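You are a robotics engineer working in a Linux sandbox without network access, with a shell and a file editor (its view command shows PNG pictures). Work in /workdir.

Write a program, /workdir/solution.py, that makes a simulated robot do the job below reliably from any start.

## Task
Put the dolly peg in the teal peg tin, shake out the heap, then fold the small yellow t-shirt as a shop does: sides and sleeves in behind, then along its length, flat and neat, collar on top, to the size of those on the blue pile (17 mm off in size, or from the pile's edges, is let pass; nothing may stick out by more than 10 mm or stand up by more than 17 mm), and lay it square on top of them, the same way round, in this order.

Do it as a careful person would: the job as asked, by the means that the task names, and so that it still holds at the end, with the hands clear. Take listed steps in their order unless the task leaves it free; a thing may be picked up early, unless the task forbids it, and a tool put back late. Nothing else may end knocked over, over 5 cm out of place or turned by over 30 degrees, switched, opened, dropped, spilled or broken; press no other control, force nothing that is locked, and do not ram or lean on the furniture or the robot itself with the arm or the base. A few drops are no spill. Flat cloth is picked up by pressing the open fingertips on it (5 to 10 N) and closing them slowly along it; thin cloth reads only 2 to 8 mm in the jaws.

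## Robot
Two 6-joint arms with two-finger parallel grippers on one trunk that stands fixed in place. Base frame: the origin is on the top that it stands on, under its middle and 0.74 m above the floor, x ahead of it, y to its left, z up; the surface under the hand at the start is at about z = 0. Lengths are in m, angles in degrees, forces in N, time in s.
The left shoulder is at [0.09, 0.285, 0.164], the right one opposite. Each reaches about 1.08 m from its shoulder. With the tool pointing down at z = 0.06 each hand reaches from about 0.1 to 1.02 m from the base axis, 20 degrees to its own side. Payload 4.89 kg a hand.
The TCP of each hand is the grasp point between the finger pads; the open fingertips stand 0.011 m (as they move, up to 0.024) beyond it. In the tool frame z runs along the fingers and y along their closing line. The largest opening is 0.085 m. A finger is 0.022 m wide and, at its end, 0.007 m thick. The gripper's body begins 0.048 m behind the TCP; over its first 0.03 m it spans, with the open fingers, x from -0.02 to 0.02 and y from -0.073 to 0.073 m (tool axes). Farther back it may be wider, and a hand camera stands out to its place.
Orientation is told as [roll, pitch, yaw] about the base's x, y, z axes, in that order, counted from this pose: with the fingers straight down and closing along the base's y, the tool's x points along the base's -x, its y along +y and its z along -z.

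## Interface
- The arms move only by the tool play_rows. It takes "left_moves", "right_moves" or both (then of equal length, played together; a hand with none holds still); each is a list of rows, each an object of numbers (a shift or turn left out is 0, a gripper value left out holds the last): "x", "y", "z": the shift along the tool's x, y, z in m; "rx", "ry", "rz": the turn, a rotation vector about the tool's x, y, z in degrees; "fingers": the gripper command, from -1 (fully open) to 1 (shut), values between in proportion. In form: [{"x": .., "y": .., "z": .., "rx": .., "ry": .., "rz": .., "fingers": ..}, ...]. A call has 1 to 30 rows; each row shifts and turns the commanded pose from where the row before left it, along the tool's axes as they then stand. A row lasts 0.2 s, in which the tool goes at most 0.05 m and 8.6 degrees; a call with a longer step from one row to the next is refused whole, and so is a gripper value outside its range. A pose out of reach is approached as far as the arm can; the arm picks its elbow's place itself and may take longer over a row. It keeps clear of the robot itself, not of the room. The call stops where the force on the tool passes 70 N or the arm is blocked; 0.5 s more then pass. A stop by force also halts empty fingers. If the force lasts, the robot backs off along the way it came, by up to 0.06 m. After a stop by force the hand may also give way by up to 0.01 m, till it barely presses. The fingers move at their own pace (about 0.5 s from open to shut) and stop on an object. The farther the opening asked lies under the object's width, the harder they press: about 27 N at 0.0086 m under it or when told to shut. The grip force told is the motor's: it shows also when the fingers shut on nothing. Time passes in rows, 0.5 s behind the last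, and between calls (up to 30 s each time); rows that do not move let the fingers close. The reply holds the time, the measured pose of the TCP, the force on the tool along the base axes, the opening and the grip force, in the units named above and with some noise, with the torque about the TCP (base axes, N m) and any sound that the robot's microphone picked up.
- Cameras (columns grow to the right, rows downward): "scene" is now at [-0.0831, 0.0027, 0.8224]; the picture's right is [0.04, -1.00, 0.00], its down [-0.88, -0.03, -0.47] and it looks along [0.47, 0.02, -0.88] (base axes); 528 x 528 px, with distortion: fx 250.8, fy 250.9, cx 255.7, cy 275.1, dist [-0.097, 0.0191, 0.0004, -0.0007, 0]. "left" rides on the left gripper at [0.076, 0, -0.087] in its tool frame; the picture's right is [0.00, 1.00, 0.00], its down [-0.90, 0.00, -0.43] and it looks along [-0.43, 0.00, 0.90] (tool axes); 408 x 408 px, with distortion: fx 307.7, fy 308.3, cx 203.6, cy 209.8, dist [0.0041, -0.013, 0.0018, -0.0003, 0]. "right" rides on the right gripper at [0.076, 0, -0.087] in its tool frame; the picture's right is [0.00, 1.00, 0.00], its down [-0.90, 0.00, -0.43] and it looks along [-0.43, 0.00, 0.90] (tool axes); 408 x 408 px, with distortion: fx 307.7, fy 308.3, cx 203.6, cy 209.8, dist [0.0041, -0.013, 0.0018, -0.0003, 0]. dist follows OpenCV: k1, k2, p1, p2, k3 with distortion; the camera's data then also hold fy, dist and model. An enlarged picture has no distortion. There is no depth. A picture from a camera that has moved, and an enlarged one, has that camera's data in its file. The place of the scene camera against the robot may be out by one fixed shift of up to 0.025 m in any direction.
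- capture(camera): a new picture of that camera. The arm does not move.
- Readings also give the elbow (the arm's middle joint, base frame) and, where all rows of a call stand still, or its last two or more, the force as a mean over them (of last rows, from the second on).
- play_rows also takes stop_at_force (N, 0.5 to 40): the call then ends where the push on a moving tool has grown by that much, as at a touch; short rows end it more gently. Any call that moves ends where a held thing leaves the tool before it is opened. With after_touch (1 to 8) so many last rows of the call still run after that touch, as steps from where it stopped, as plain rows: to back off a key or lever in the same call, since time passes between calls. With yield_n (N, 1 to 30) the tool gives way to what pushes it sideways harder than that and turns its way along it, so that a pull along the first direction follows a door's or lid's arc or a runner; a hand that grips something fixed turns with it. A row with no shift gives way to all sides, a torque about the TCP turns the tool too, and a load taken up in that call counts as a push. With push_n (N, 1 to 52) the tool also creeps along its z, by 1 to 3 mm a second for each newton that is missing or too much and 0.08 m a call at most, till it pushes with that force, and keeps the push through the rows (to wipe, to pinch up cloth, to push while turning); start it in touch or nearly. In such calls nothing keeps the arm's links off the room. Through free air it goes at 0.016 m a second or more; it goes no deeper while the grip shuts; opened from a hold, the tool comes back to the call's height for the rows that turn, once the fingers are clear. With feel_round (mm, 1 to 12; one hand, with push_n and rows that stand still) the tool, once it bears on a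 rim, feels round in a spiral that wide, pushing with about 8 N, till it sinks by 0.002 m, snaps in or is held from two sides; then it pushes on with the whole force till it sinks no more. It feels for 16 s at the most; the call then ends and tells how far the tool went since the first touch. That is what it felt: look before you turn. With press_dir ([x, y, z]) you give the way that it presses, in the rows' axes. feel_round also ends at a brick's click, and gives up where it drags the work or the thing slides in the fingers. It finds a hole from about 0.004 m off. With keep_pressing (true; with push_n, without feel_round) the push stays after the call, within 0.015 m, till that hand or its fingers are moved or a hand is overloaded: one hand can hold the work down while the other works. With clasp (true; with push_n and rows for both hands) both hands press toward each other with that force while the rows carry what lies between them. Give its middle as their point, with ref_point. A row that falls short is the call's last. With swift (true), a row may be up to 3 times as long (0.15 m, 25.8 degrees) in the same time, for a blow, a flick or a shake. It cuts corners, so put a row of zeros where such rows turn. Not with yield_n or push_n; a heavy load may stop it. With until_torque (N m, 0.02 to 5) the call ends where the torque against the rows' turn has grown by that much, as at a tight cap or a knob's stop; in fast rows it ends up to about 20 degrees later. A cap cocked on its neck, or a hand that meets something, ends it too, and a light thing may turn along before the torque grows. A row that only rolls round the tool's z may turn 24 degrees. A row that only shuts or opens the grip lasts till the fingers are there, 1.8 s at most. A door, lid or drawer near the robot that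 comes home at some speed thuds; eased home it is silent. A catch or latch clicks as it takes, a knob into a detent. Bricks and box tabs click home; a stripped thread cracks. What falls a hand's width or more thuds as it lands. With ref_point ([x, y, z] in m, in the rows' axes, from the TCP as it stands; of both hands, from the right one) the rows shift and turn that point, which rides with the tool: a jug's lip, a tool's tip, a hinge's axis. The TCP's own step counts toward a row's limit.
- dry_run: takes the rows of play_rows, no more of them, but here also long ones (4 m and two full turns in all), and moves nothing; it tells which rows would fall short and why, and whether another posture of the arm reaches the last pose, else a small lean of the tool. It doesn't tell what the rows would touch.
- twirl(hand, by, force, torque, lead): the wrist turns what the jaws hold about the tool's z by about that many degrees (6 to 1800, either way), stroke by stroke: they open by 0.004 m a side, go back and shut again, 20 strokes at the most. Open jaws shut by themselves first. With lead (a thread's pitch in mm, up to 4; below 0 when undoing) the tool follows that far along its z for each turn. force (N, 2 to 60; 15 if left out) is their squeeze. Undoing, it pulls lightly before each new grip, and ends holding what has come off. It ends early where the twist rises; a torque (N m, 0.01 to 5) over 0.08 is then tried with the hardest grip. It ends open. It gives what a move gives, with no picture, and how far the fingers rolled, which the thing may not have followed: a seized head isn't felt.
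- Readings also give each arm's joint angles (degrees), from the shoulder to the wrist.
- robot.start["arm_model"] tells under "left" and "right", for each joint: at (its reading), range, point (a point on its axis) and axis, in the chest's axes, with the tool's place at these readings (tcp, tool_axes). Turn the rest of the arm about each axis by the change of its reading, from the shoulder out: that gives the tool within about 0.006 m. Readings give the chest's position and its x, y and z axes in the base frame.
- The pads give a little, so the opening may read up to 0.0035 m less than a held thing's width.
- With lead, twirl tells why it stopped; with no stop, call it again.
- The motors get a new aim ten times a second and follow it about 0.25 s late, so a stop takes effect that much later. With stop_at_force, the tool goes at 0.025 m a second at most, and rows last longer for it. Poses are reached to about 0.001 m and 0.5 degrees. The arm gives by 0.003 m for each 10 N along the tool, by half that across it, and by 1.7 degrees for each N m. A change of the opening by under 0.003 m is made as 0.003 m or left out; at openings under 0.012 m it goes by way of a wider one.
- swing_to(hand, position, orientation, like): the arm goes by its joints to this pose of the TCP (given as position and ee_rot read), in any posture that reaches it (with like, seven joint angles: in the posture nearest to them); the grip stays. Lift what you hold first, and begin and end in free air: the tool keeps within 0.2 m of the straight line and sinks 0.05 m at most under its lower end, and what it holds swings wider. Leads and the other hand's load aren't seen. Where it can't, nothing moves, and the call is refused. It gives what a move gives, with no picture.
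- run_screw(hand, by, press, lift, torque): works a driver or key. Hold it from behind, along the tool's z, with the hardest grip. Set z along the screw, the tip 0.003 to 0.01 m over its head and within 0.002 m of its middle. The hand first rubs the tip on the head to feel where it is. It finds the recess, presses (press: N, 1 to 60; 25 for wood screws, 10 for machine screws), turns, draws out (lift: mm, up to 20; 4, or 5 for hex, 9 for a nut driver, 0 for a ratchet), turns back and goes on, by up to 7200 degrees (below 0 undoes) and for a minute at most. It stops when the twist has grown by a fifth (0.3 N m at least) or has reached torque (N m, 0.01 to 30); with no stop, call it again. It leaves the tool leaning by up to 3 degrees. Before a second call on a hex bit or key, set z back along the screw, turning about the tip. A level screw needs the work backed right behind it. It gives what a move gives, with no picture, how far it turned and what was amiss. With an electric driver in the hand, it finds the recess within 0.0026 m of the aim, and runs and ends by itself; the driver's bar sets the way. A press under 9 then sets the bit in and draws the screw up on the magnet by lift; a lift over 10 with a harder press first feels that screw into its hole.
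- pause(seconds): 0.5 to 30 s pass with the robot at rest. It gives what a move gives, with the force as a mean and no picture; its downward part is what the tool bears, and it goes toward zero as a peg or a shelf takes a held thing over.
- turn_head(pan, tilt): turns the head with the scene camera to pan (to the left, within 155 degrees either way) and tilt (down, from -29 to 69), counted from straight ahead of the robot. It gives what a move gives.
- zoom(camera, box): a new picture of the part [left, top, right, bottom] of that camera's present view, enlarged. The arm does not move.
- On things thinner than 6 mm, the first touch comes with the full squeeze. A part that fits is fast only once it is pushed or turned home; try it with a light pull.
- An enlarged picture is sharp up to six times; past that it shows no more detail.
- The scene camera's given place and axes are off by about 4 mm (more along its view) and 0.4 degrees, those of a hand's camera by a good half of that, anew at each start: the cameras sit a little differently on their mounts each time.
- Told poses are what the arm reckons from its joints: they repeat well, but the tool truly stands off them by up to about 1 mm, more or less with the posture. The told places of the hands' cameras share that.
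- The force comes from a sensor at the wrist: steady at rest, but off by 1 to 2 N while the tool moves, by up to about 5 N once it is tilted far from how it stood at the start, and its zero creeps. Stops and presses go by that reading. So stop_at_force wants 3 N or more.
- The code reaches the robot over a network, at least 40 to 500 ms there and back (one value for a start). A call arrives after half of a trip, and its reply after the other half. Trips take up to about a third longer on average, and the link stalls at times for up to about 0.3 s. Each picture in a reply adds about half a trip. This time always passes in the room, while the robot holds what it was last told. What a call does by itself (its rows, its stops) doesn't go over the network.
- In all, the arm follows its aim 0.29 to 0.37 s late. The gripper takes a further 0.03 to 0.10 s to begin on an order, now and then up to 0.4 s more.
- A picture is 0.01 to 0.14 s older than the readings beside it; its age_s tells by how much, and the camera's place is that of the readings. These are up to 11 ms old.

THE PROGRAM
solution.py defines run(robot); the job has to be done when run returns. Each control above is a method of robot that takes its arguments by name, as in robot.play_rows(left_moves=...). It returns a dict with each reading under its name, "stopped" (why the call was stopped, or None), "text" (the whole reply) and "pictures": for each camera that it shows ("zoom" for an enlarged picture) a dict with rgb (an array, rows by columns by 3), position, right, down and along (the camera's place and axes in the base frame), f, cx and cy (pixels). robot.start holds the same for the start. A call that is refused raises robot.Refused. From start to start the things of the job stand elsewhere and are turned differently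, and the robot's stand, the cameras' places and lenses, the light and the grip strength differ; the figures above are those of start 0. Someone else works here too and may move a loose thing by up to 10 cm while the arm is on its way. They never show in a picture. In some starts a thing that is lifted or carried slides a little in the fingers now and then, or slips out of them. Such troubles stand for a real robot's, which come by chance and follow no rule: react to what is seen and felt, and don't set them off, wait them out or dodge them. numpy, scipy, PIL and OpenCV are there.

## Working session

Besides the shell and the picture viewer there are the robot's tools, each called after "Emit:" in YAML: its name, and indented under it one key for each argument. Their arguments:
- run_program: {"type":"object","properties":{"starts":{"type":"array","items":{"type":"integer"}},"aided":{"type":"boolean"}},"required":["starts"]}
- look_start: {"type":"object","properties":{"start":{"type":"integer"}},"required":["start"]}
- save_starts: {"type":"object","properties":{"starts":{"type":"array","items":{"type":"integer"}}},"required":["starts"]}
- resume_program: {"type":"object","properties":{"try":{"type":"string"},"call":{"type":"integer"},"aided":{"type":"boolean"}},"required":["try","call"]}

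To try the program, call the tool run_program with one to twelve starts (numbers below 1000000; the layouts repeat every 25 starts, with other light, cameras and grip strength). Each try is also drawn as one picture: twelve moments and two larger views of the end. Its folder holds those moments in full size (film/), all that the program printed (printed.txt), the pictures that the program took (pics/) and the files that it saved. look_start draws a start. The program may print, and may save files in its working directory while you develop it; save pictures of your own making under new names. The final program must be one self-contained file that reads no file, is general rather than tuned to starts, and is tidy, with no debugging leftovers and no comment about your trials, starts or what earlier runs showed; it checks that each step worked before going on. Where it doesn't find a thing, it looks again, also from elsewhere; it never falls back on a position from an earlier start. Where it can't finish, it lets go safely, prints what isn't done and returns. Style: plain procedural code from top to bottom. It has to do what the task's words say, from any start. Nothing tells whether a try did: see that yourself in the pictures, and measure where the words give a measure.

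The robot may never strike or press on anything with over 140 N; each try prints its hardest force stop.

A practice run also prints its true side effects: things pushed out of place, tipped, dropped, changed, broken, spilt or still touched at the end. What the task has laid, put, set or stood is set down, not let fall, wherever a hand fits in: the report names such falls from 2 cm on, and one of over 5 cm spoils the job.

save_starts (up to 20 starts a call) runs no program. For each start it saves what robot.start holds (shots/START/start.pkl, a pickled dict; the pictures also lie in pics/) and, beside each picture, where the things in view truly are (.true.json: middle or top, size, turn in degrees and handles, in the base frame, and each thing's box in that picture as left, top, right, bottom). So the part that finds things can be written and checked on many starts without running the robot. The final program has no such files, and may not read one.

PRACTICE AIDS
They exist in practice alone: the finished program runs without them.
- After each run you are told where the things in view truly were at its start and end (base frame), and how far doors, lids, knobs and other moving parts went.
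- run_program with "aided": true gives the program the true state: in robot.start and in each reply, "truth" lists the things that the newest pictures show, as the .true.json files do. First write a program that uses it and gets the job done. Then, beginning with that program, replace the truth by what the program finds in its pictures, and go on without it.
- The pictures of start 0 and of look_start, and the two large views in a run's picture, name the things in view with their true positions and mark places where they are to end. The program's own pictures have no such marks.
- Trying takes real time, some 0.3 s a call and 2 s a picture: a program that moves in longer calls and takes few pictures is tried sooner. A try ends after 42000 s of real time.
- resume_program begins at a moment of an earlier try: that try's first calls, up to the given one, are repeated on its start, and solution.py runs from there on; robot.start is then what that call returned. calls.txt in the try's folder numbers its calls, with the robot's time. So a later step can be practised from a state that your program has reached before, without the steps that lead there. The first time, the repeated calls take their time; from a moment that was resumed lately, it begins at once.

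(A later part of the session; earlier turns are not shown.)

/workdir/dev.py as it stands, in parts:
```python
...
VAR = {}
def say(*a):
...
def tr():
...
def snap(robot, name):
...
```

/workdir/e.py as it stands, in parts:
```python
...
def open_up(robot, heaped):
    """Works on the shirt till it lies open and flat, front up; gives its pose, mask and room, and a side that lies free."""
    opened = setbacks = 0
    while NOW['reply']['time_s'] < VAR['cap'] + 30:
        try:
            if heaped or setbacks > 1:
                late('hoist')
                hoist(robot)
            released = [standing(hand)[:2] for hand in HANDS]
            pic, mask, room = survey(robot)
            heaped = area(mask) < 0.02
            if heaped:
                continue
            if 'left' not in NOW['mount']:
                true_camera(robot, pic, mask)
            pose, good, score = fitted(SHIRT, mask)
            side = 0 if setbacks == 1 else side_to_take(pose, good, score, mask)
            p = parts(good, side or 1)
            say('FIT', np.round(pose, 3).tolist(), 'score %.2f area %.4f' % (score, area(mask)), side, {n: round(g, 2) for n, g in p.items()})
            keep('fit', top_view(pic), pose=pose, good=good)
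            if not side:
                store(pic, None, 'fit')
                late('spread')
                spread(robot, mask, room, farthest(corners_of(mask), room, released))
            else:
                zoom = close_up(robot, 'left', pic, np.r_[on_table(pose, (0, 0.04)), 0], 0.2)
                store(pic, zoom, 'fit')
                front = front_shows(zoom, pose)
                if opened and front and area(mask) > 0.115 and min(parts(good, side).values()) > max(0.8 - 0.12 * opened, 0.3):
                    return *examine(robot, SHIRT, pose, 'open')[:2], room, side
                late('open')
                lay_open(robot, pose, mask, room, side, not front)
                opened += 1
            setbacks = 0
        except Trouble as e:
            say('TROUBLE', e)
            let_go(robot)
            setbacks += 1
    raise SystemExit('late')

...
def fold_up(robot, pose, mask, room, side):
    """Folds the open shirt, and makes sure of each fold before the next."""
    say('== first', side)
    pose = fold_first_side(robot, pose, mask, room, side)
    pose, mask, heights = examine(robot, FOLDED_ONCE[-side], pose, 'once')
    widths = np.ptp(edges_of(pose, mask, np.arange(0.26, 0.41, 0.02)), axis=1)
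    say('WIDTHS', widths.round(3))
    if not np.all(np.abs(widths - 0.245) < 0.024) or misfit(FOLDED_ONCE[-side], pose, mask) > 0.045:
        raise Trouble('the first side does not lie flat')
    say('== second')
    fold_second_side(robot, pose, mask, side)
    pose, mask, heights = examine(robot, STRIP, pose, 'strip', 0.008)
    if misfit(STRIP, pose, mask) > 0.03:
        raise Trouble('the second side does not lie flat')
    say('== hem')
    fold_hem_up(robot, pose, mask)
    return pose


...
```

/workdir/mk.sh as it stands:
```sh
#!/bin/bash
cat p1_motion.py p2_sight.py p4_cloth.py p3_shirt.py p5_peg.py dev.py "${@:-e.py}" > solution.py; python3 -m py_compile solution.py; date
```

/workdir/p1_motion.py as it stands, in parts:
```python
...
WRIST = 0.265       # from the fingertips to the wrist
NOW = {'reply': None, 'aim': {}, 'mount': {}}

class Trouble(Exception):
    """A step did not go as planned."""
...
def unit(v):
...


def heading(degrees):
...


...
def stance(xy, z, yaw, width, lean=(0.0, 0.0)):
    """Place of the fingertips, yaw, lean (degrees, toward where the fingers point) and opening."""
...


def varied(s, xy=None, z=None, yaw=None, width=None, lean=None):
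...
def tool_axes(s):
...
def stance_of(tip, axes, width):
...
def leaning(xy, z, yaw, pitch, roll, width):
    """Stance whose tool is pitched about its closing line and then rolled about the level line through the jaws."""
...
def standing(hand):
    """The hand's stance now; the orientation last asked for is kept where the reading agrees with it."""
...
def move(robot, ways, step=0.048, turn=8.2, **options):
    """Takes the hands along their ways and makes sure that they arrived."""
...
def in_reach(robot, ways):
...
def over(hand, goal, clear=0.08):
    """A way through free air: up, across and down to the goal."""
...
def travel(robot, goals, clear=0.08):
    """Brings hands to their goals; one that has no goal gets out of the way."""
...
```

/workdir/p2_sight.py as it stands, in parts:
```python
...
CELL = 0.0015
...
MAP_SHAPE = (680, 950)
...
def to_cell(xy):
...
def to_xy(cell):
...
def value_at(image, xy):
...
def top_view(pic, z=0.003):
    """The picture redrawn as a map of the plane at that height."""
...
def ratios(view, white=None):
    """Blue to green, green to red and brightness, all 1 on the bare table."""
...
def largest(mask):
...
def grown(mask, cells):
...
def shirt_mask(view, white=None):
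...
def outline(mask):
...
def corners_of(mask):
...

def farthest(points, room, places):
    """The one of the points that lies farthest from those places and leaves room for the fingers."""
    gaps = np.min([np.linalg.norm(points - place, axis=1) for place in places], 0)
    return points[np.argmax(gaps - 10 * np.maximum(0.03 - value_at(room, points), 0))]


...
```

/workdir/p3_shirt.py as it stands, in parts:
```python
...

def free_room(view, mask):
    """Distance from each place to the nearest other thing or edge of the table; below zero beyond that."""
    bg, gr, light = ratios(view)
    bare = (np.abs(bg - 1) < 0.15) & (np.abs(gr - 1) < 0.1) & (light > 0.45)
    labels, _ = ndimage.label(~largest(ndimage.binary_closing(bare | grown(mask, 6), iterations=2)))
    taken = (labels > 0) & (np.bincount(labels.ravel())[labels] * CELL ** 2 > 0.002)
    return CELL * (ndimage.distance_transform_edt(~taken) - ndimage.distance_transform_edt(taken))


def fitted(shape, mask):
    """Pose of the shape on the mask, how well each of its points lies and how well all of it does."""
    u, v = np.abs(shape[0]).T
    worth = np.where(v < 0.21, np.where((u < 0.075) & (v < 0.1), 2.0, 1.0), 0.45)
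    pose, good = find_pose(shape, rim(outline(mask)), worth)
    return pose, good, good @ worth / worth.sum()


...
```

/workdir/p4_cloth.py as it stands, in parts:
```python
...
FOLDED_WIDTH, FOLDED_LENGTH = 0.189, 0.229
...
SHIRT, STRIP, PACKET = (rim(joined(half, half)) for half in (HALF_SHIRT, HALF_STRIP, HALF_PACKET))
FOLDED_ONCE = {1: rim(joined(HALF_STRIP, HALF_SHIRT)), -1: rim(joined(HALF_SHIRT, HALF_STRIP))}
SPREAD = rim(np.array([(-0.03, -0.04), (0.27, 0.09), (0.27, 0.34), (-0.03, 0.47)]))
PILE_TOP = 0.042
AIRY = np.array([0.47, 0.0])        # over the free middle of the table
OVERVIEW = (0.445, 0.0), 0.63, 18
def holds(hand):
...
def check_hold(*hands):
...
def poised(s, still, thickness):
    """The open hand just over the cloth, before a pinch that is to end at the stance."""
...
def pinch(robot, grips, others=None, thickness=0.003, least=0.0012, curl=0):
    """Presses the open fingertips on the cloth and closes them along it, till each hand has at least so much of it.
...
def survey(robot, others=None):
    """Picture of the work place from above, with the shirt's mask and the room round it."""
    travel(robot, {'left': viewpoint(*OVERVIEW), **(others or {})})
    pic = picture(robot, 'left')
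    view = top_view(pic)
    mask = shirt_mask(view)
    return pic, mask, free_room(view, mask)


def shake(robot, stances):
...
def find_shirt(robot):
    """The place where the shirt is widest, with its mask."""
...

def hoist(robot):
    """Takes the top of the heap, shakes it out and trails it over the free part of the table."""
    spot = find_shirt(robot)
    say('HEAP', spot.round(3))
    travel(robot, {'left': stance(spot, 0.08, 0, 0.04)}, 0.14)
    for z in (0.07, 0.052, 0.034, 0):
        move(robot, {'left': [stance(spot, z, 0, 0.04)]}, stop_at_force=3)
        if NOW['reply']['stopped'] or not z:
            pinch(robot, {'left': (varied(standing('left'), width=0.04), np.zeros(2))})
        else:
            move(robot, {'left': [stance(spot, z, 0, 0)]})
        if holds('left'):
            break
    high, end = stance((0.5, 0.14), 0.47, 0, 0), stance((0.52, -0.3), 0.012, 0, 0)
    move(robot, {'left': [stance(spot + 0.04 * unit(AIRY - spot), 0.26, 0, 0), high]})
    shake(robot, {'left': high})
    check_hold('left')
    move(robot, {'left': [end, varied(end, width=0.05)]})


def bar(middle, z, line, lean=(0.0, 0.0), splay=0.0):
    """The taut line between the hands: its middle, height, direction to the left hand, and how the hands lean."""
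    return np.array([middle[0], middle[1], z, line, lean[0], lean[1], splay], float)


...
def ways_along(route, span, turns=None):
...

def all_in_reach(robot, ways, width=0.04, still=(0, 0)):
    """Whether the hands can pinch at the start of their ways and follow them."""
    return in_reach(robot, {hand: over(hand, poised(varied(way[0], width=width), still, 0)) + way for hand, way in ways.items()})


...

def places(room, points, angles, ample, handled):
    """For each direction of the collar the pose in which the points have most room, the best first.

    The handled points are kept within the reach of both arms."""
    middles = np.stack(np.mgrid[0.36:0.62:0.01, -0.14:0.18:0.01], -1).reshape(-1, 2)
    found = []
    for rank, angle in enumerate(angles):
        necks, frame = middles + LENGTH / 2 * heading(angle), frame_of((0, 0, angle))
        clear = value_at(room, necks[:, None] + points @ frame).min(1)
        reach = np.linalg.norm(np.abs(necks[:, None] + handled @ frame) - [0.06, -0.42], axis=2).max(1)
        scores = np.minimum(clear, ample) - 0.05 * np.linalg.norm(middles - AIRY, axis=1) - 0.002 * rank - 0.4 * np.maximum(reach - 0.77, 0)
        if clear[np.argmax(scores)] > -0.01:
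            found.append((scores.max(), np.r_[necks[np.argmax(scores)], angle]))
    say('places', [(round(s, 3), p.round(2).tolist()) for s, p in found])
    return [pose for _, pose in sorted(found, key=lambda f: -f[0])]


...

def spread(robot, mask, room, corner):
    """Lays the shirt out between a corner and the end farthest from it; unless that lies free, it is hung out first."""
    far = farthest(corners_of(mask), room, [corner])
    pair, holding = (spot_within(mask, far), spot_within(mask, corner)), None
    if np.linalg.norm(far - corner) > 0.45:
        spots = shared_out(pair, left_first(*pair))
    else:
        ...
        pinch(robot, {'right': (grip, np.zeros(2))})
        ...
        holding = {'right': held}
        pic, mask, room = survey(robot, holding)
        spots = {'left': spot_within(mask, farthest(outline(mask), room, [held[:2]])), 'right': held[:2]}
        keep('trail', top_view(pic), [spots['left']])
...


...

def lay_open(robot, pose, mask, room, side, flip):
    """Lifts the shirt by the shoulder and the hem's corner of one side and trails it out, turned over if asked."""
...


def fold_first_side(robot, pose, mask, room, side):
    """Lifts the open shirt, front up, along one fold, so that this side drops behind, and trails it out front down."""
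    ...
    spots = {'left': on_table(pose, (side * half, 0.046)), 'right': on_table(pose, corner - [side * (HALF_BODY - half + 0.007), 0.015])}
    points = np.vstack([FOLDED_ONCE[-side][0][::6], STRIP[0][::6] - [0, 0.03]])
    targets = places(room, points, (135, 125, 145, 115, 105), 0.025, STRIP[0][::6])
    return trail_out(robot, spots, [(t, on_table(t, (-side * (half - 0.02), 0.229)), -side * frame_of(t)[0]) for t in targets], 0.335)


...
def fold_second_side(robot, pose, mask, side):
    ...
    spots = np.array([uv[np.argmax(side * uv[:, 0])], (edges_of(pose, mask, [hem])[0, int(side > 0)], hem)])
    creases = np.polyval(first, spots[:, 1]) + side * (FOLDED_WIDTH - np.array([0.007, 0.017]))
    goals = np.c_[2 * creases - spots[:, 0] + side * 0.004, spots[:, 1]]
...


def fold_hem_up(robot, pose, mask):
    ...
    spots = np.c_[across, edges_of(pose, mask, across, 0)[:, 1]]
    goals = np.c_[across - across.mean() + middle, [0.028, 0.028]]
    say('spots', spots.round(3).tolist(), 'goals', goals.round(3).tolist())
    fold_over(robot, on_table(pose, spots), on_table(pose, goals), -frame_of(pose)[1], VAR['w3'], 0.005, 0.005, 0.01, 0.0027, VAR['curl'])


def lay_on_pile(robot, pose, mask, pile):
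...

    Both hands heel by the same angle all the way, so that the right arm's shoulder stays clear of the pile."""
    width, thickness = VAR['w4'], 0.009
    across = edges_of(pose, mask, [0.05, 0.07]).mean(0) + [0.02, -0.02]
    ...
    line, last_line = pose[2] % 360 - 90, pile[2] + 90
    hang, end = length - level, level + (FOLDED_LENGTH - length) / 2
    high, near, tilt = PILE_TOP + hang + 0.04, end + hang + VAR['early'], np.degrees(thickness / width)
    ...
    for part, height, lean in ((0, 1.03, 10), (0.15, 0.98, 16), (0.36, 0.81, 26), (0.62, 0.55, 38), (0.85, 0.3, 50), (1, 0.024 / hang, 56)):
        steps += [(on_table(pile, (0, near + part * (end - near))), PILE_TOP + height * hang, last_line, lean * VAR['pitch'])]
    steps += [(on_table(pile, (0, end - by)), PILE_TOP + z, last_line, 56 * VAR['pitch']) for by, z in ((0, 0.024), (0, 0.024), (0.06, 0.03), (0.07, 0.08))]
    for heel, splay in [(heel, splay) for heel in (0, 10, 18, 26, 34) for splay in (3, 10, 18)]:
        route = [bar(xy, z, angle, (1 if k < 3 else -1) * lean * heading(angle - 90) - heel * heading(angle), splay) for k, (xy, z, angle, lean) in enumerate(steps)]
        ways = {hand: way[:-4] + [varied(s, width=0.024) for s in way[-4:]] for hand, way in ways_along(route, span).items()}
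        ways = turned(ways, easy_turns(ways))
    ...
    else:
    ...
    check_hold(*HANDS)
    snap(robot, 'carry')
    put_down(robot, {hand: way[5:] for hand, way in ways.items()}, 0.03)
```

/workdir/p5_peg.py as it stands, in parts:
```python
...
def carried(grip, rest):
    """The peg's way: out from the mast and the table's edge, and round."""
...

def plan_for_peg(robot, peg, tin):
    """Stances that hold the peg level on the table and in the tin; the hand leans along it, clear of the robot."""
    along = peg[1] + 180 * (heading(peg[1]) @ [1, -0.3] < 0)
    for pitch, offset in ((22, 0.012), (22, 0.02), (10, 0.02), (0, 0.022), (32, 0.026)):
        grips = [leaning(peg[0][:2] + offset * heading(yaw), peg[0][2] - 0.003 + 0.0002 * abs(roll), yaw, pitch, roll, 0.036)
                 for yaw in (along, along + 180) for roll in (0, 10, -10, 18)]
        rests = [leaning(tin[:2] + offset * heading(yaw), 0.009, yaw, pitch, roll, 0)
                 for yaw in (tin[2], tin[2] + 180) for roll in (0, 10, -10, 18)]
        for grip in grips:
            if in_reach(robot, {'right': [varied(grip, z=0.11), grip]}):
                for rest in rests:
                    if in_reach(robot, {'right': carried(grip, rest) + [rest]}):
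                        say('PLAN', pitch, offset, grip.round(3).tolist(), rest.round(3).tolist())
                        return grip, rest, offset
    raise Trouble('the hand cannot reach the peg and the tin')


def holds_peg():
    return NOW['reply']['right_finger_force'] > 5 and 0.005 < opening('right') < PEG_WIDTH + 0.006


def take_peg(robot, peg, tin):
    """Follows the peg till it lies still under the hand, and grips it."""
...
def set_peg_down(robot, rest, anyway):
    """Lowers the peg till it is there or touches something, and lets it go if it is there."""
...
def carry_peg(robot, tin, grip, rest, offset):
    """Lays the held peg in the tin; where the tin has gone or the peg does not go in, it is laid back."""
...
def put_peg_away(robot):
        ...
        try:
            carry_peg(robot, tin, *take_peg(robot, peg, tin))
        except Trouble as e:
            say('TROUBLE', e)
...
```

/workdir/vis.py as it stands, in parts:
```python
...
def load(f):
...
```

```bash
cd /workdir && python3 - <<'E'
import re
def sub(f,a,b,n=1):
    s=open(f).read(); assert s.count(a)>=1,(f,a); assert n==0 or s.count(a)==n,(f,a,s.count(a)); open(f,'w').write(s.replace(a,b))
sub('p1_motion.py',"NOW = {'reply': None, 'aim': {}, 'mount': {}}","NOW = {'reply': None, 'aim': {}, 'mount': {}, 'room': None}")
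sub('p2_sight.py','''def farthest(points, room, places):''','''def farthest(points, places):''')
sub('p2_sight.py',"value_at(room, points), 0))]","value_at(NOW['room'], points).min(1), 0))]")
s=open('p3_shirt.py').read()
a,b=s.index('def free_room'),s.index('def fitted')
s=s[:a]+'''def free_room(pic, mask):
    """Map of the distances to the nearest other thing and to the table's edge; below zero beyond them."""
    bg, gr, light = ratios(top_view(pic))
    bare = (np.abs(bg - 1) < 0.15) & (np.abs(gr - 1) < 0.1) & (light > 0.45)
    bare = largest(ndimage.binary_closing(bare | grown(mask, 6), iterations=2))
    beyond = cv2.fillConvexPoly(np.ones(MAP_SHAPE, np.uint8), cv2.convexHull(np.argwhere(bare)[:, ::-1].astype(np.int32)), 0) > 0
    labels, _ = ndimage.label(~bare & ~grown(beyond, 8))
    things = (labels > 0) & (np.bincount(labels.ravel())[labels] * CELL ** 2 > 0.002)
    scale = 1 + 0.03 / pic['position'][2]       # their tops stand nearer to the camera than they seem to
    things |= ndimage.affine_transform(things, [scale, scale], (1 - scale) * to_cell(pic['position'][:2]), order=0)
    return CELL * np.dstack([ndimage.distance_transform_edt(~m) - ndimage.distance_transform_edt(m) for m in (things, beyond)])


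'''+s[b:]
open('p3_shirt.py','w').write(s)
f='p4_cloth.py'
sub(f,'''    """Picture of the work place from above, with the shirt's mask and the room round it."""''','''    """Picture of the work place from above, with the shirt's mask; the room round it is noted."""''')
sub(f,'''    view = top_view(pic)
    mask = shirt_mask(view)
    return pic, mask, free_room(view, mask)''','''    mask = shirt_mask(top_view(pic))
    NOW['room'] = free_room(pic, mask)
    return pic, mask''')
sub(f,'''def all_in_reach(robot, ways, width=0.04, still=(0, 0)):
    """Whether the hands can pinch at the start of their ways and follow them."""
    return in_reach(robot, {hand: over(hand, poised(varied(way[0], width=width), still, 0)) + way for hand, way in ways.items()})
''','''def clearance(s):
    """How far the fingertips and the knuckles are from the other things on the table."""
    spots = [(x, y * (s[6] / 2 + out), -back) for x in (-0.011, 0.011) for y in (-1, 1) for out, back in ((0.007, 0), (0.025, 0.04))]
    spots = s[:3] + spots @ tool_axes(s).T
    return np.where(spots[:, 2] > 0.05, 1, value_at(NOW['room'], spots[:, :2])[:, 0]).min()


def all_in_reach(robot, ways, width=0.04, still=(0, 0)):
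    """Whether the hands can pinch at the start of their ways and follow them, clear of the other things."""
    ways = {hand: over(hand, poised(varied(way[0], width=width), still, 0)) + way for hand, way in ways.items()}
    say('   clear', [round(min(clearance(s) for s in way[2:]), 3) for way in ways.values()])
    return all(clearance(s) > -0.003 for way in ways.values() for s in way[2:]) and in_reach(robot, ways)
''')
sub(f,'''def places(room, points, angles, ample, handled):
    """For each direction of the collar the pose in which the points have most room, the best first.

    The handled points are kept within the reach of both arms."""
    middles = np.stack(np.mgrid[0.36:0.62:0.01, -0.14:0.18:0.01], -1).reshape(-1, 2)''','''def places(points, angles, ample, handled, beside=()):
    """For each direction of the collar the pose in which the cloth's points have most room, the best first.

    The handled points are kept within the reach of both arms; the points beside it are where fingers will go."""
    middles = np.stack(np.mgrid[0.36:0.62:0.005, -0.2:0.18:0.005], -1).reshape(-1, 2)''')
sub(f,'''        clear = value_at(room, necks[:, None] + points @ frame).min(1)
''','''        clear = value_at(NOW['room'], necks[:, None] + points @ frame).min((1, 2))
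        for point in beside:
            clear = np.minimum(clear, value_at(NOW['room'], necks + point @ frame)[:, 0])
''')
sub(f,"- 0.4 * np.maximum(reach - 0.77, 0)","- 0.3 * np.maximum(reach - 0.785, 0)")
sub(f,"def spread(robot, mask, room, corner):","def spread(robot, mask, corner):")
sub(f,"farthest(corners_of(mask), room, [corner])","farthest(corners_of(mask), [corner])")
sub(f,"np.linalg.norm(far - corner) > 0.45","np.linalg.norm(far - corner) > 0.43")
sub(f,"pic, mask, room = survey(robot, holding)","pic, mask = survey(robot, holding)")
sub(f,"farthest(outline(mask), room, [held[:2]])","farthest(outline(mask), [held[:2]])")
sub(f,"places(room, ","places(",3)
sub(f,"def lay_open(robot, pose, mask, room, side, flip):","def lay_open(robot, pose, mask, side, flip):")
sub(f,"def fold_first_side(robot, pose, mask, room, side):","def fold_first_side(robot, pose, mask, side):")
sub(f,'''    points = np.vstack([FOLDED_ONCE[-side][0][::6], STRIP[0][::6] - [0, 0.03]])
    targets = places(points, (135, 125, 145, 115, 105), 0.025, STRIP[0][::6])''','''    targets = places(FOLDED_ONCE[-side][0][::6], (135, 125, 145, 115, 155, 105), 0.025, STRIP[0][::6], FINGER_ROOM * [side, 1])''')
sub(f,"PILE_TOP = 0.042\n","""FINGER_ROOM = np.array([(-0.15, 0.026), (-0.15, 0.066), (-0.15, 0.39), (-0.15, 0.435), (0.265, 0.105), (0.265, 0.135),
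                        (0.175, 0.41), (0.09, -0.015), (-0.09, -0.015), (0.09, 0.46), (-0.09, 0.46)])
PILE_TOP = 0.042
""")
sub(f,"np.array([0.007, 0.017])","np.array([0.009, 0.02])")
sub(f,"[0.028, 0.028]]","[0.032, 0.032]]")
sub(f,"VAR['w3'], 0.005, 0.005, 0.01, 0.0027, VAR['curl'])","0.044, 0.005, 0.005, 0.01, 0.0027, 12)")
sub(f,"width, thickness = VAR['w4'], 0.009","width, thickness = 0.054, 0.009")
sub(f,"hang, end = length - level, level + (FOLDED_LENGTH - length) / 2","hang, end = length - level + VAR['more'], level - VAR['more'] + (FOLDED_LENGTH - length) / 2")
sub(f,"lean * VAR['pitch'])]","lean * 0.85)]")
sub(f,"last_line, 56 * VAR['pitch'])","last_line, 56 * 0.85)")
sub(f,"for hand, way in ways_along(route, span).items()}","for hand, way in ways_along(route, span + 0.004).items()}")
sub(f,'''    snap(robot, 'carry')
''','''    snap(robot, 'carry'); tr()
''')
# hoist with either hand
s=open(f).read()
a,b=s.index('def hoist'),s.index('def bar(')
s=s[:a]+'''def hoist(robot):
    """Takes the top of the heap, shakes it out and trails it over the free part of the table."""
    spot = find_shirt(robot)
    say('HEAP', spot.round(3))
    hand, rise, fall = ('left', (0.5, 0.14), (0.52, -0.3)) if spot[1] > -0.05 else ('right', (0.53, -0.3), (0.52, 0.14))
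    travel(robot, {hand: stance(spot, 0.1 if hand == 'right' else 0.08, 0, 0.04)}, 0.14)
    for z in (0.07, 0.052, 0.034, 0):
        move(robot, {hand: [stance(spot, z, 0, 0.04)]}, stop_at_force=3)
        if NOW['reply']['stopped'] or not z:
            pinch(robot, {hand: (varied(standing(hand), width=0.04), np.zeros(2))})
        else:
            move(robot, {hand: [stance(spot, z, 0, 0)]})
        if holds(hand):
            break
    high, end = stance(rise, 0.47, 0, 0), stance(fall, 0.012, 0, 0)
    move(robot, {hand: [stance(spot + 0.04 * unit(AIRY - spot), 0.26 if hand == 'left' else 0.4, 0, 0), high]})
    shake(robot, {hand: high})
    check_hold(hand)
    move(robot, {hand: [end, varied(end, width=0.05)]})


'''+s[b:]
open(f,'w').write(s)
f='p5_peg.py'
s=open(f).read()
a,b=s.index('def plan_for_peg'),s.index('def holds_peg')
s=s[:a]+'''def plan_for_peg(robot, peg, tin):
    """Stances that hold the peg level on the table and in the tin; the hand leans along it, clear of the robot.

    A peg that lies far back by the mast can be taken by its end only, and then there is no stance in the tin."""
    along = peg[1] + 180 * (heading(peg[1]) @ [1, -0.3] < 0)
    for pitch, offset in ((22, 0.012), (22, 0.02), (10, 0.02), (0, 0.022), (32, 0.026), (36, 0.036), (48, 0.036)):
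        grips = [leaning(peg[0][:2] + offset * heading(yaw), peg[0][2] - 0.003 + 0.0002 * abs(roll) + 0.003 * (pitch > 35), yaw, pitch, roll, 0.036)
                 for yaw in (along, along + 180) for roll in (0, 10, -10, 18)]
        rests = [leaning(tin[:2] + offset * heading(yaw), 0.009, yaw, pitch, roll, 0)
                 for yaw in (tin[2], tin[2] + 180) for roll in (0, 10, -10, 18)]
        for grip in grips:
            if in_reach(robot, {'right': [varied(grip, z=0.11), grip]}):
                if offset > 0.03 and peg[0][0] < 0.04:
                    return grip, None, offset
                for rest in rests if offset < 0.03 else ():
                    if in_reach(robot, {'right': carried(grip, rest) + [rest]}):
                        say('PLAN', pitch, offset, grip.round(3).tolist(), rest.round(3).tolist())
                        return grip, rest, offset
    raise Trouble('the hand cannot reach the peg and the tin')


'''+s[b:]
s=s.replace('''            carry_peg(robot, tin, *take_peg(robot, peg, tin))
''','''            grip, rest, offset = take_peg(robot, peg, tin)
            if rest is None:
                set_peg_down(robot, varied(grip, grip[:2] + [0.04, -0.015]), True)
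            else:
                carry_peg(robot, tin, grip, rest, offset)
''')
open(f,'w').write(s)
f='e.py'
sub(f,"pic, mask, room = survey(robot)","pic, mask = survey(robot)")
sub(f,"spread(robot, mask, room, farthest(corners_of(mask), room, released))","spread(robot, mask, farthest(corners_of(mask), released))")
sub(f,"[:2], room, side","[:2], side")
sub(f,"mask, room, side","mask, side",3)
E
./mk.sh e.py; cat > tmp/rm.py <<'E'
import sys,os,glob,pickle,re,ast; sys.path.insert(0,'/workdir'); os.chdir('/workdir')
import numpy as np, cv2, solution as S
R=pickle.load(open('tmp/exact.pkl','rb')); ims=[]
for k in range(13,24):
    f=sorted(glob.glob(f'runs/027_start{k}/d*_fit.pkl'))
    f=[x for x in f if x<sorted(glob.glob(f'runs/027_start{k}/d*_open.pkl'))[0]][-1]
    pic=pickle.load(open(f,'rb'))['pic']; v=S.top_view(pic); m=S.shirt_mask(v); room=S.free_room(pic,m); S.NOW['room']=room
    ex=R[k][1]; X=S.to_xy(np.stack(np.mgrid[0:680,0:950],-1))
    band=(ex>0.015)&(ex<0.03)&(X[...,0]>0.25)&(X[...,0]<0.66)
    o=[np.percentile((room[...,0]-ex)[band&sel],[5,50,95]).round(3) for sel in ((X[...,1]>0.1)&(X[...,1]<0.36),(X[...,1]<-0.02)&(X[...,1]>-0.35))]
    low=[]
    for l in open(f'runs/027_start{k}/log.txt'):
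        if l.startswith('== '): stage=l.split()[1]
        if l.startswith('HEAP'): stage='hoist'
        if l.startswith('key'): stage='peg'
        for h,p,e,w in re.findall(r' ([lr]) (\[[^\]]+\]) (\[[^\]]+\]) w=(\S+)',l) if l.startswith('  t=') and stage not in('peg',) else []:
            ax=S.Rotation.from_euler('xyz',ast.literal_eval(e),degrees=True).as_matrix()*[-1,1,-1]
            s=S.stance_of(np.array(ast.literal_eval(p))+0.023*ax[:,2],ax,float(w)); 
            if s[2]<0.07 and stage not in ('pile','done'):
                s[2]=min(s[2],0.012); c=S.clearance(s)
                if c<0.012: low.append((stage,h,round(c*1000)))
    print(k,*o,low)
    v[np.abs(room[...,0])<0.002]=(255,0,0); v[np.abs(room[...,1])<0.002]=(0,0,255); v[np.abs(ex)<0.002]=(0,255,0)
    ims.append(cv2.resize(v[::-1,::-1,::-1][60:620,100:850],None,fx=.64,fy=.64,interpolation=3))
ims.append(0*ims[0]); cv2.imwrite('tmp/a.png',np.vstack([np.hstack(ims[i:i+4]) for i in (0,4,8)]))
E
python3 tmp/rm.py
```

```text
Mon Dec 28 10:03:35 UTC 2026
13 [-0.015 -0.008 -0.001] [-0.014  0.005  0.021] [('open', 'r', -10), ('open', 'r', 5), ('open', 'r', 5), ('first', 'r', 10)]
14 [-0.023 -0.011  0.003] [-0.012  0.01   0.027] [('open', 'r', 5), ('open', 'r', -21), ('second', 'l', -24), ('second', 'r', -21), ('open', 'l', -3), ('open', 'r', -22), ('open', 'r', -10), ('open', 'r', -9), ('open', 'r', -16), ('open', 'r', 3), ('open', 'r', 3), ('open', 'r', 2), ('open', 'r', -21), ('first', 'l', -7), ('first', 'l', -22), ('first', 'r', -3)]
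15 [-0.012 -0.009  0.004] [-0.014  0.006  0.021] [('open', 'r', -2), ('open', 'r', -28)]
16 [-0.013 -0.009  0.006] [-0.014  0.007  0.022] [('open', 'r', 6), ('open', 'r', 6), ('open', 'r', -20), ('first', 'r', -2)]
17 [-0.018 -0.01   0.004] [-0.015  0.009  0.025] [('open', 'r', -5), ('open', 'r', -30), ('second', 'l', 2), ('second', 'l', 2), ('second', 'l', -2), ('open', 'l', -2), ('open', 'l', 10)]
18 [-0.011 -0.008  0.002] [-0.005  0.012  0.025] [('second', 'l', 5), ('second', 'r', -30), ('second', 'r', -12), ('second', 'r', -9)]
19 [-0.024 -0.006  0.003] [-0.008  0.01   0.023] [('spread', 'r', 10), ('spread', 'r', 10), ('spread', 'r', 10), ('open', 'r', 6), ('open', 'r', 7), ('open', 'r', 8), ('open', 'r', -18)]
20 [-0.007 -0.006  0.005] [-0.014  0.007  0.021] [('second', 'r', -32), ('second', 'r', -14), ('second', 'r', -12), ('hem', 'l', 10)]
21 [-0.007 -0.006  0.002] [-0.012  0.011  0.024] [('open', 'r', 10), ('open', 'r', 3), ('open', 'r', -26), ('second', 'l', -5), ('second', 'r', -3), ('second', 'l', 11), ('second', 'l', 11)]
22 [-0.011 -0.008  0.003] [-0.015  0.009  0.024] [('open', 'r', 3), ('open', 'r', 2), ('open', 'r', -24), ('second', 'l', -23), ('second', 'r', -21), ('second', 'l', -3), ('second', 'r', -3), ('second', 'l', -3), ('second', 'r', -2)]
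23 [-0.027 -0.007  0.002] [-0.015  0.008  0.022] [('open', 'r', -21), ('open', 'r', -12), ('open', 'r', -11), ('open', 'r', -3), ('open', 'r', -27), ('first', 'l', 8)]
```

View /workdir/tmp/a.png

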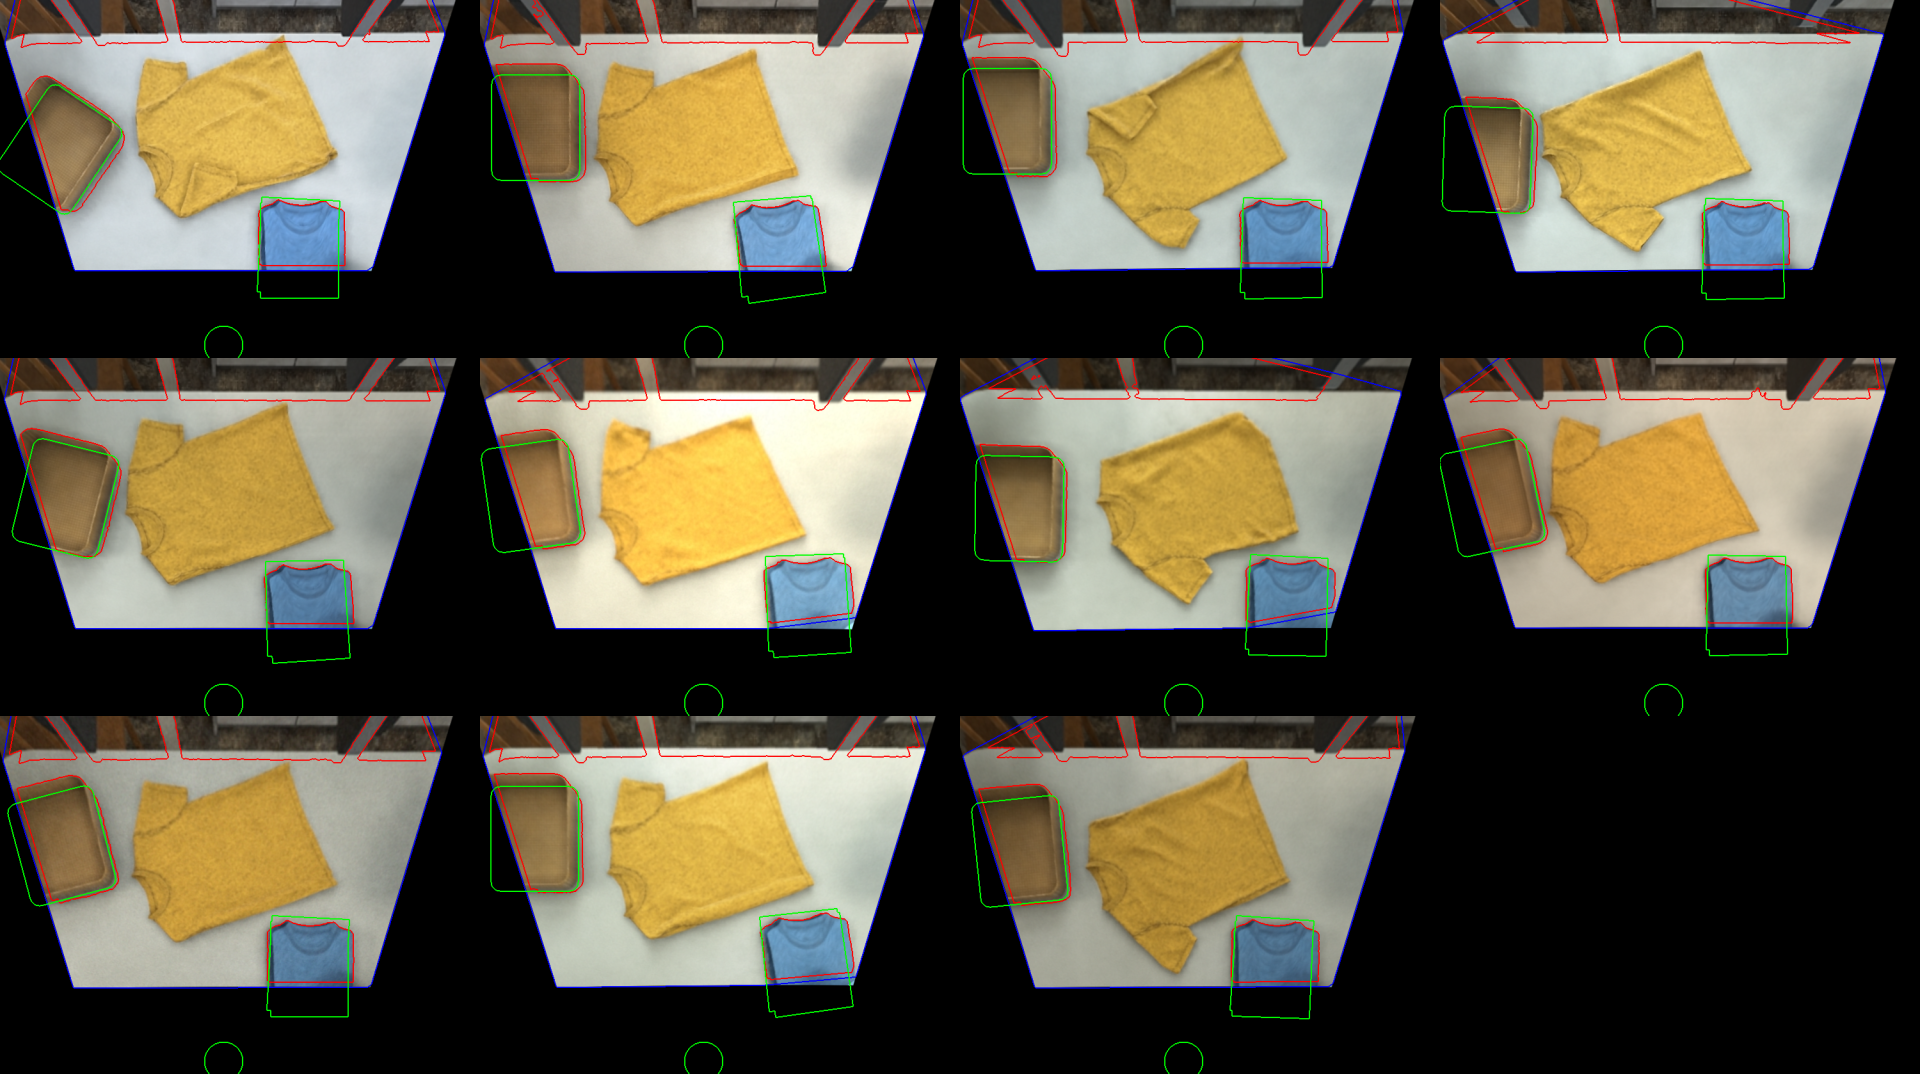

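```bash
cd /workdir && python3 - <<'E'
s=open('p3_shirt.py').read()
a,b=s.index('def free_room'),s.index('def fitted')
s=s[:a]+'''def free_room(pic, mask):
    """Map of the distances to the nearest other thing and to the end of the table in view; below zero beyond them."""
    view = top_view(pic)
    bg, gr, light = ratios(view)
    bare = (np.abs(bg - 1) < 0.15) & (np.abs(gr - 1) < 0.1) & (light > 0.45)
    bare = largest(ndimage.binary_closing(bare | grown(mask, 6), iterations=2))
    across = bare.sum(1) * CELL
    beyond = ndimage.binary_opening(view.max(2) == 0, iterations=2)
    beyond[np.argmax(across) + np.argmax(across[np.argmax(across):] < 0.6 * across.max()):] = True
    labels, _ = ndimage.label(~bare & ~grown(beyond, 12))
    things = (labels > 0) & (np.bincount(labels.ravel())[labels] * CELL ** 2 > 0.002)
    scale = 1 + 0.02 / pic['position'][2]       # their tops stand nearer to the camera than they seem to
    things |= ndimage.affine_transform(things, [scale, scale], (1 - scale) * to_cell(pic['position'][:2]), order=0)
    return CELL * np.dstack([ndimage.distance_transform_edt(~m) - ndimage.distance_transform_edt(m) for m in (things, beyond)])


'''+s[b:]
open('p3_shirt.py','w').write(s)
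E
./mk.sh e.py; python3 tmp/rm.py
```

```text
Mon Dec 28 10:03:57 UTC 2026
13 [-0.01  -0.007  0.001] [-0.014  0.005  0.021] []
14 [-0.023 -0.006  0.004] [-0.012  0.01   0.027] [('second', 'l', -20), ('open', 'l', 3), ('first', 'l', -2), ('first', 'l', -18)]
15 [-0.006 -0.005  0.006] [-0.014  0.006  0.021] []
16 [-0.013 -0.004  0.006] [-0.014  0.007  0.022] []
17 [-0.018 -0.005  0.006] [-0.015  0.009  0.025] [('second', 'l', 2), ('second', 'l', 2), ('second', 'l', 2), ('open', 'l', 3)]
18 [-0.01  -0.004  0.003] [-0.003  0.012  0.026] [('second', 'l', 9)]
19 [-0.024 -0.001  0.004] [-0.005  0.01   0.023] [('open', 'r', 7)]
20 [-0.004 -0.002  0.005] [-0.014  0.007  0.021] []
21 [-0.004 -0.003  0.001] [-0.012  0.011  0.024] [('second', 'l', -3)]
22 [-0.006 -0.003  0.004] [-0.015  0.009  0.025] [('second', 'l', -19), ('second', 'l', 2), ('second', 'l', 2)]
23 [-0.027 -0.003  0.003] [-0.015  0.008  0.022] [('first', 'l', 10)]
```

View /workdir/tmp/a.png

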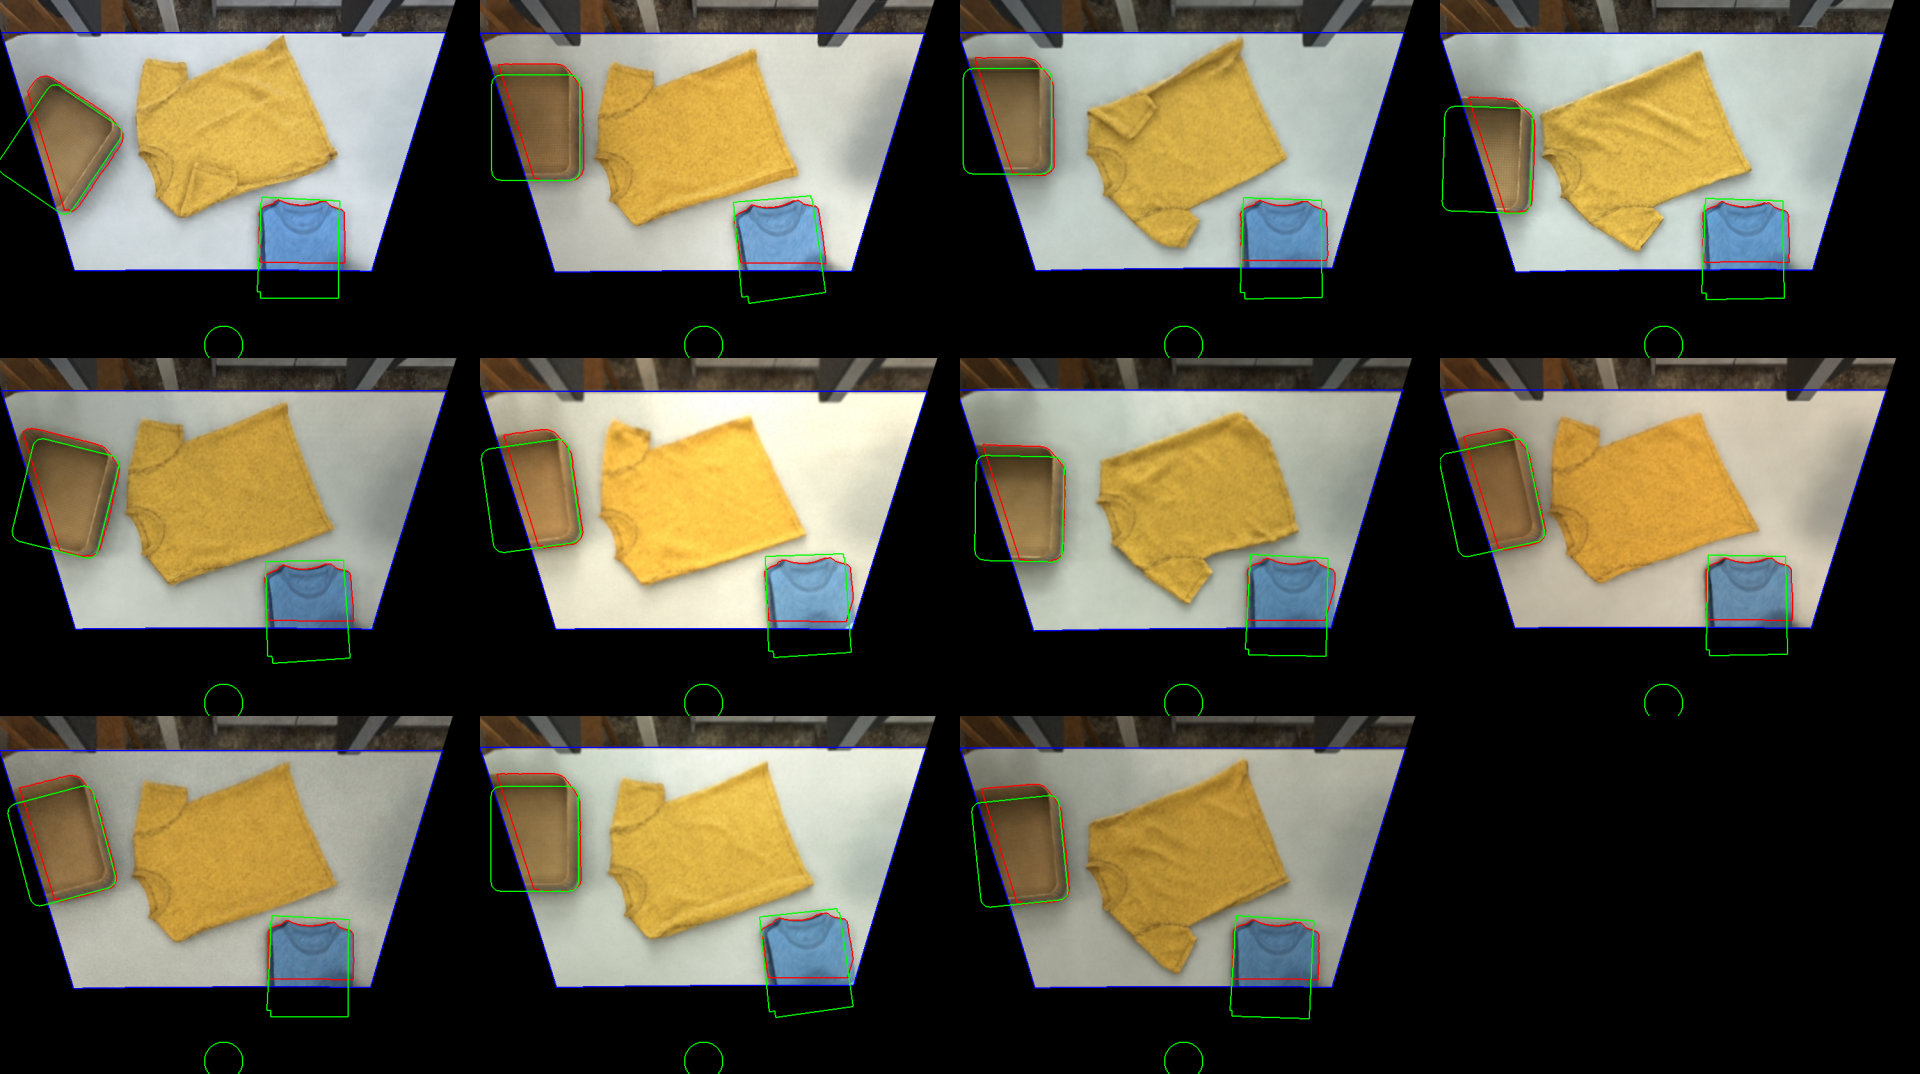

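```bash
cd /workdir && for k in 17 22 14; do echo == $k; grep -A12 -m1 '^== second' runs/027_start$k/log.txt | grep -v dry | cut -c1-270; done; python3 vm.py 027 'pinched' 1.2 17 22 14 21
```

```text
== 17
== second
spots [[0.239, 0.119], [0.148, 0.426]] goals [[-0.057, 0.119], [0.004, 0.426]]
splay 0 heel 0
  t=215.4 l [0.5555, 0.2308, 0.035] [-6, 0, -55] w=0.0352 F=[4.8, 5.2, 13.5] r [0.6543, -0.0731, 0.0302] [6, 0, 125] w=0.0285 F=[1.2, 0.8, -0.2] 
  t=222.9 l [0.54, 0.2203, 0.0308] [-6, 0, -55] w=0.0352 F=[1.9, 1.7, 6.7] r [0.645, -0.0816, 0.0261] [6, 0, 125] w=0.0035 F=[1.7, 2.1, 6.3] 
  t=224.0 l [0.5406, 0.2215, 0.0323] [-6, 0, -55] w=0.0352 F=[0.3, -0.6, -0.2] r [0.6441, -0.0818, 0.0309] [6, 0, 125] w=0.0035 F=[0.8, 0.9, 0.6] stopped in row 1 (left hand): the held thing left the tool; the commanded pose is now the measured one
FAILED stopped in row 1 (left hand): the held thing left the tool; the commanded pose is now the measured one
  t=225.8 r [0.6442, -0.0817, 0.031] [6, 0, 125] w=0.0506 F=[1.0, 0.6, 0.2] 
  t=230.5 l [0.3207, 0.0002, 0.5474] [0, -3, 0] w=0.0851 F=[-0.1, 0.5, -0.3] r [0.4187, -0.48, 0.2731] [0, 0, 0] w=0.0851 F=[0.3, 0.8, -0.1] 
   TRUTH {'centre': [0.436, 0.036, 0.005], 'corners': [[0.228, 0.124, 0.007], [0.466, -0.22, 0.01], [0.671, -0.082, 0.002], [0.517, 0.241, 0.006]], 'top_z': 0.025, 'own_corners': [[0.671, -0.082, 0.002], [0.516, -0.183, 0.016], [0.388, 0.141, 0.014], [0.537, 0.235, 0.00
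FIT [0.293, 0.191, 125.63] score 0.54 area 0.1123 1 {'neck': 0.93, 'hem': 0.52, 'shoulder': 0.8, 'sleeve': 0.76, 'flank': 0.94}
KEEP 30 fit
== 22
== second
spots [[0.236, 0.112], [0.149, 0.423]] goals [[-0.051, 0.112], [0.002, 0.423]]
splay 0 heel 0
  t=297.7 l [0.5383, 0.2705, 0.0328] [-6, 0, -44] w=0.0272 F=[-2.8, -1.7, 9.3] r [0.7007, -0.0096, 0.0292] [6, 0, 136] w=0.0284 F=[-0.8, 0.0, 0.4] 
  t=301.0 l [0.5278, 0.26, 0.026] [-6, 0, -44] w=0.0023 F=[0.2, -0.5, 7.8] r [0.6899, -0.0188, 0.0256] [6, 0, 136] w=0.0023 F=[0.9, 1.6, 7.6] 
  t=302.1 l [0.5274, 0.261, 0.0323] [-6, 0, -44] w=0.0023 F=[0.4, 0.5, -0.8] r [0.689, -0.0184, 0.0308] [6, 0, 136] w=0.0023 F=[-0.5, -0.1, 0.0] 
GRIP 0 0.0012 [('left', np.float64(0.028), 0.0023), ('right', np.float64(0.028), 0.0023)]
  t=306.2 l [0.3533, 0.0798, 0.0354] [25, 0, -44] w=0.0023 F=[-0.3, 0.7, 0.4] r [0.6115, -0.0985, 0.036] [-25, 0, 136] w=0.0023 F=[0.3, -0.6, 1.2] 
  t=308.8 l [0.3346, 0.0624, 0.0778] [0, 0, -44] w=0.0304 F=[0.2, -0.2, -0.3] r [0.5933, -0.1168, 0.0775] [0, 0, 136] w=0.0304 F=[-0.3, -0.2, -0.1] 
  t=313.5 l [0.4167, 0.0369, 0.5241] [0, 6, 0] w=0.0848 F=[-0.1, 0.2, 0.1] r [0.4194, -0.4792, 0.2743] [0, 0, 0] w=0.0851 F=[-0.1, 0.4, 0.2] 
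   TRUTH {'centre': [0.443, 0.038, 0.007], 'corners': [[0.246, 0.106, 0.009], [0.538, -0.186, 0.002], [0.662, -0.065, 0.004], [0.376, 0.236, 0.009]], 'top_z': 0.023, 'own_corners': [[0.619, -0.103, 0.012], [0.572, -0.147, 0.007], [0.399, 0.151, 0.012], [0.339, 0.089, 0.
SEEN strip score 0.89 misfit 0.010 off [0.001 0.003] -1.1
== 14
== second
spots [[0.239, 0.118], [0.144, 0.426]] goals [[-0.053, 0.118], [0.019, 0.426]]
splay 0 heel 0
  t=256.7 l [0.5465, 0.2673, 0.034] [-6, 0, -46] w=0.0275 F=[0.2, -0.1, 0.1] r [0.6941, -0.0223, 0.0303] [6, 0, 135] w=0.0285 F=[0.6, 0.6, -0.3] stopped in row 20 (left hand): the force on the tool passed its limit at 70 N (the readings are from after the stop); the com
FAILED stopped in row 20 (left hand): the force on the tool passed its limit at 70 N (the readings are from after the stop); the commanded pose is now the measured one
  t=261.4 l [0.3232, -0.0004, 0.5482] [0, -3, 0] w=0.0851 F=[0.3, 0.3, 0.0] r [0.4194, -0.48, 0.2738] [0, 0, 0] w=0.0851 F=[0.5, 0.8, 0.1]  stops so far: 1, the hardest at 70 N
   TRUTH {'centre': [0.462, 0.055, 0.005], 'corners': [[0.248, 0.112, 0.01], [0.533, -0.192, 0.013], [0.708, -0.027, 0.012], [0.54, 0.274, 0.004]], 'top_z': 0.022, 'own_corners': [[0.708, -0.027, 0.012], [0.58, -0.148, 0.016], [0.4, 0.159, 0.012], [0.54, 0.274, 0.004]],
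FIT [0.297, 0.186, 134.098] score 0.58 area 0.1097 1 {'neck': 0.95, 'hem': 0.69, 'shoulder': 0.82, 'sleeve': 0.86, 'flank': 0.96}
KEEP 34 fit
SEAM 0.58
== open
places [(np.float64(0.036), [0.41, 0.23, 110.0]), (np.float64(0.022), [0.45, 0.2, 100.0]), (np.float64(0.03), [0.35, 0.23, 120.0]), (np.float64(0.003), [0.49, 0.24, 90.0]), (np.float64(0.009), [0.32, 0.2, 130.0]), (np.float64(-0.021), [0.54, 0.29, 80.0])]
(960, 1920, 3)
```

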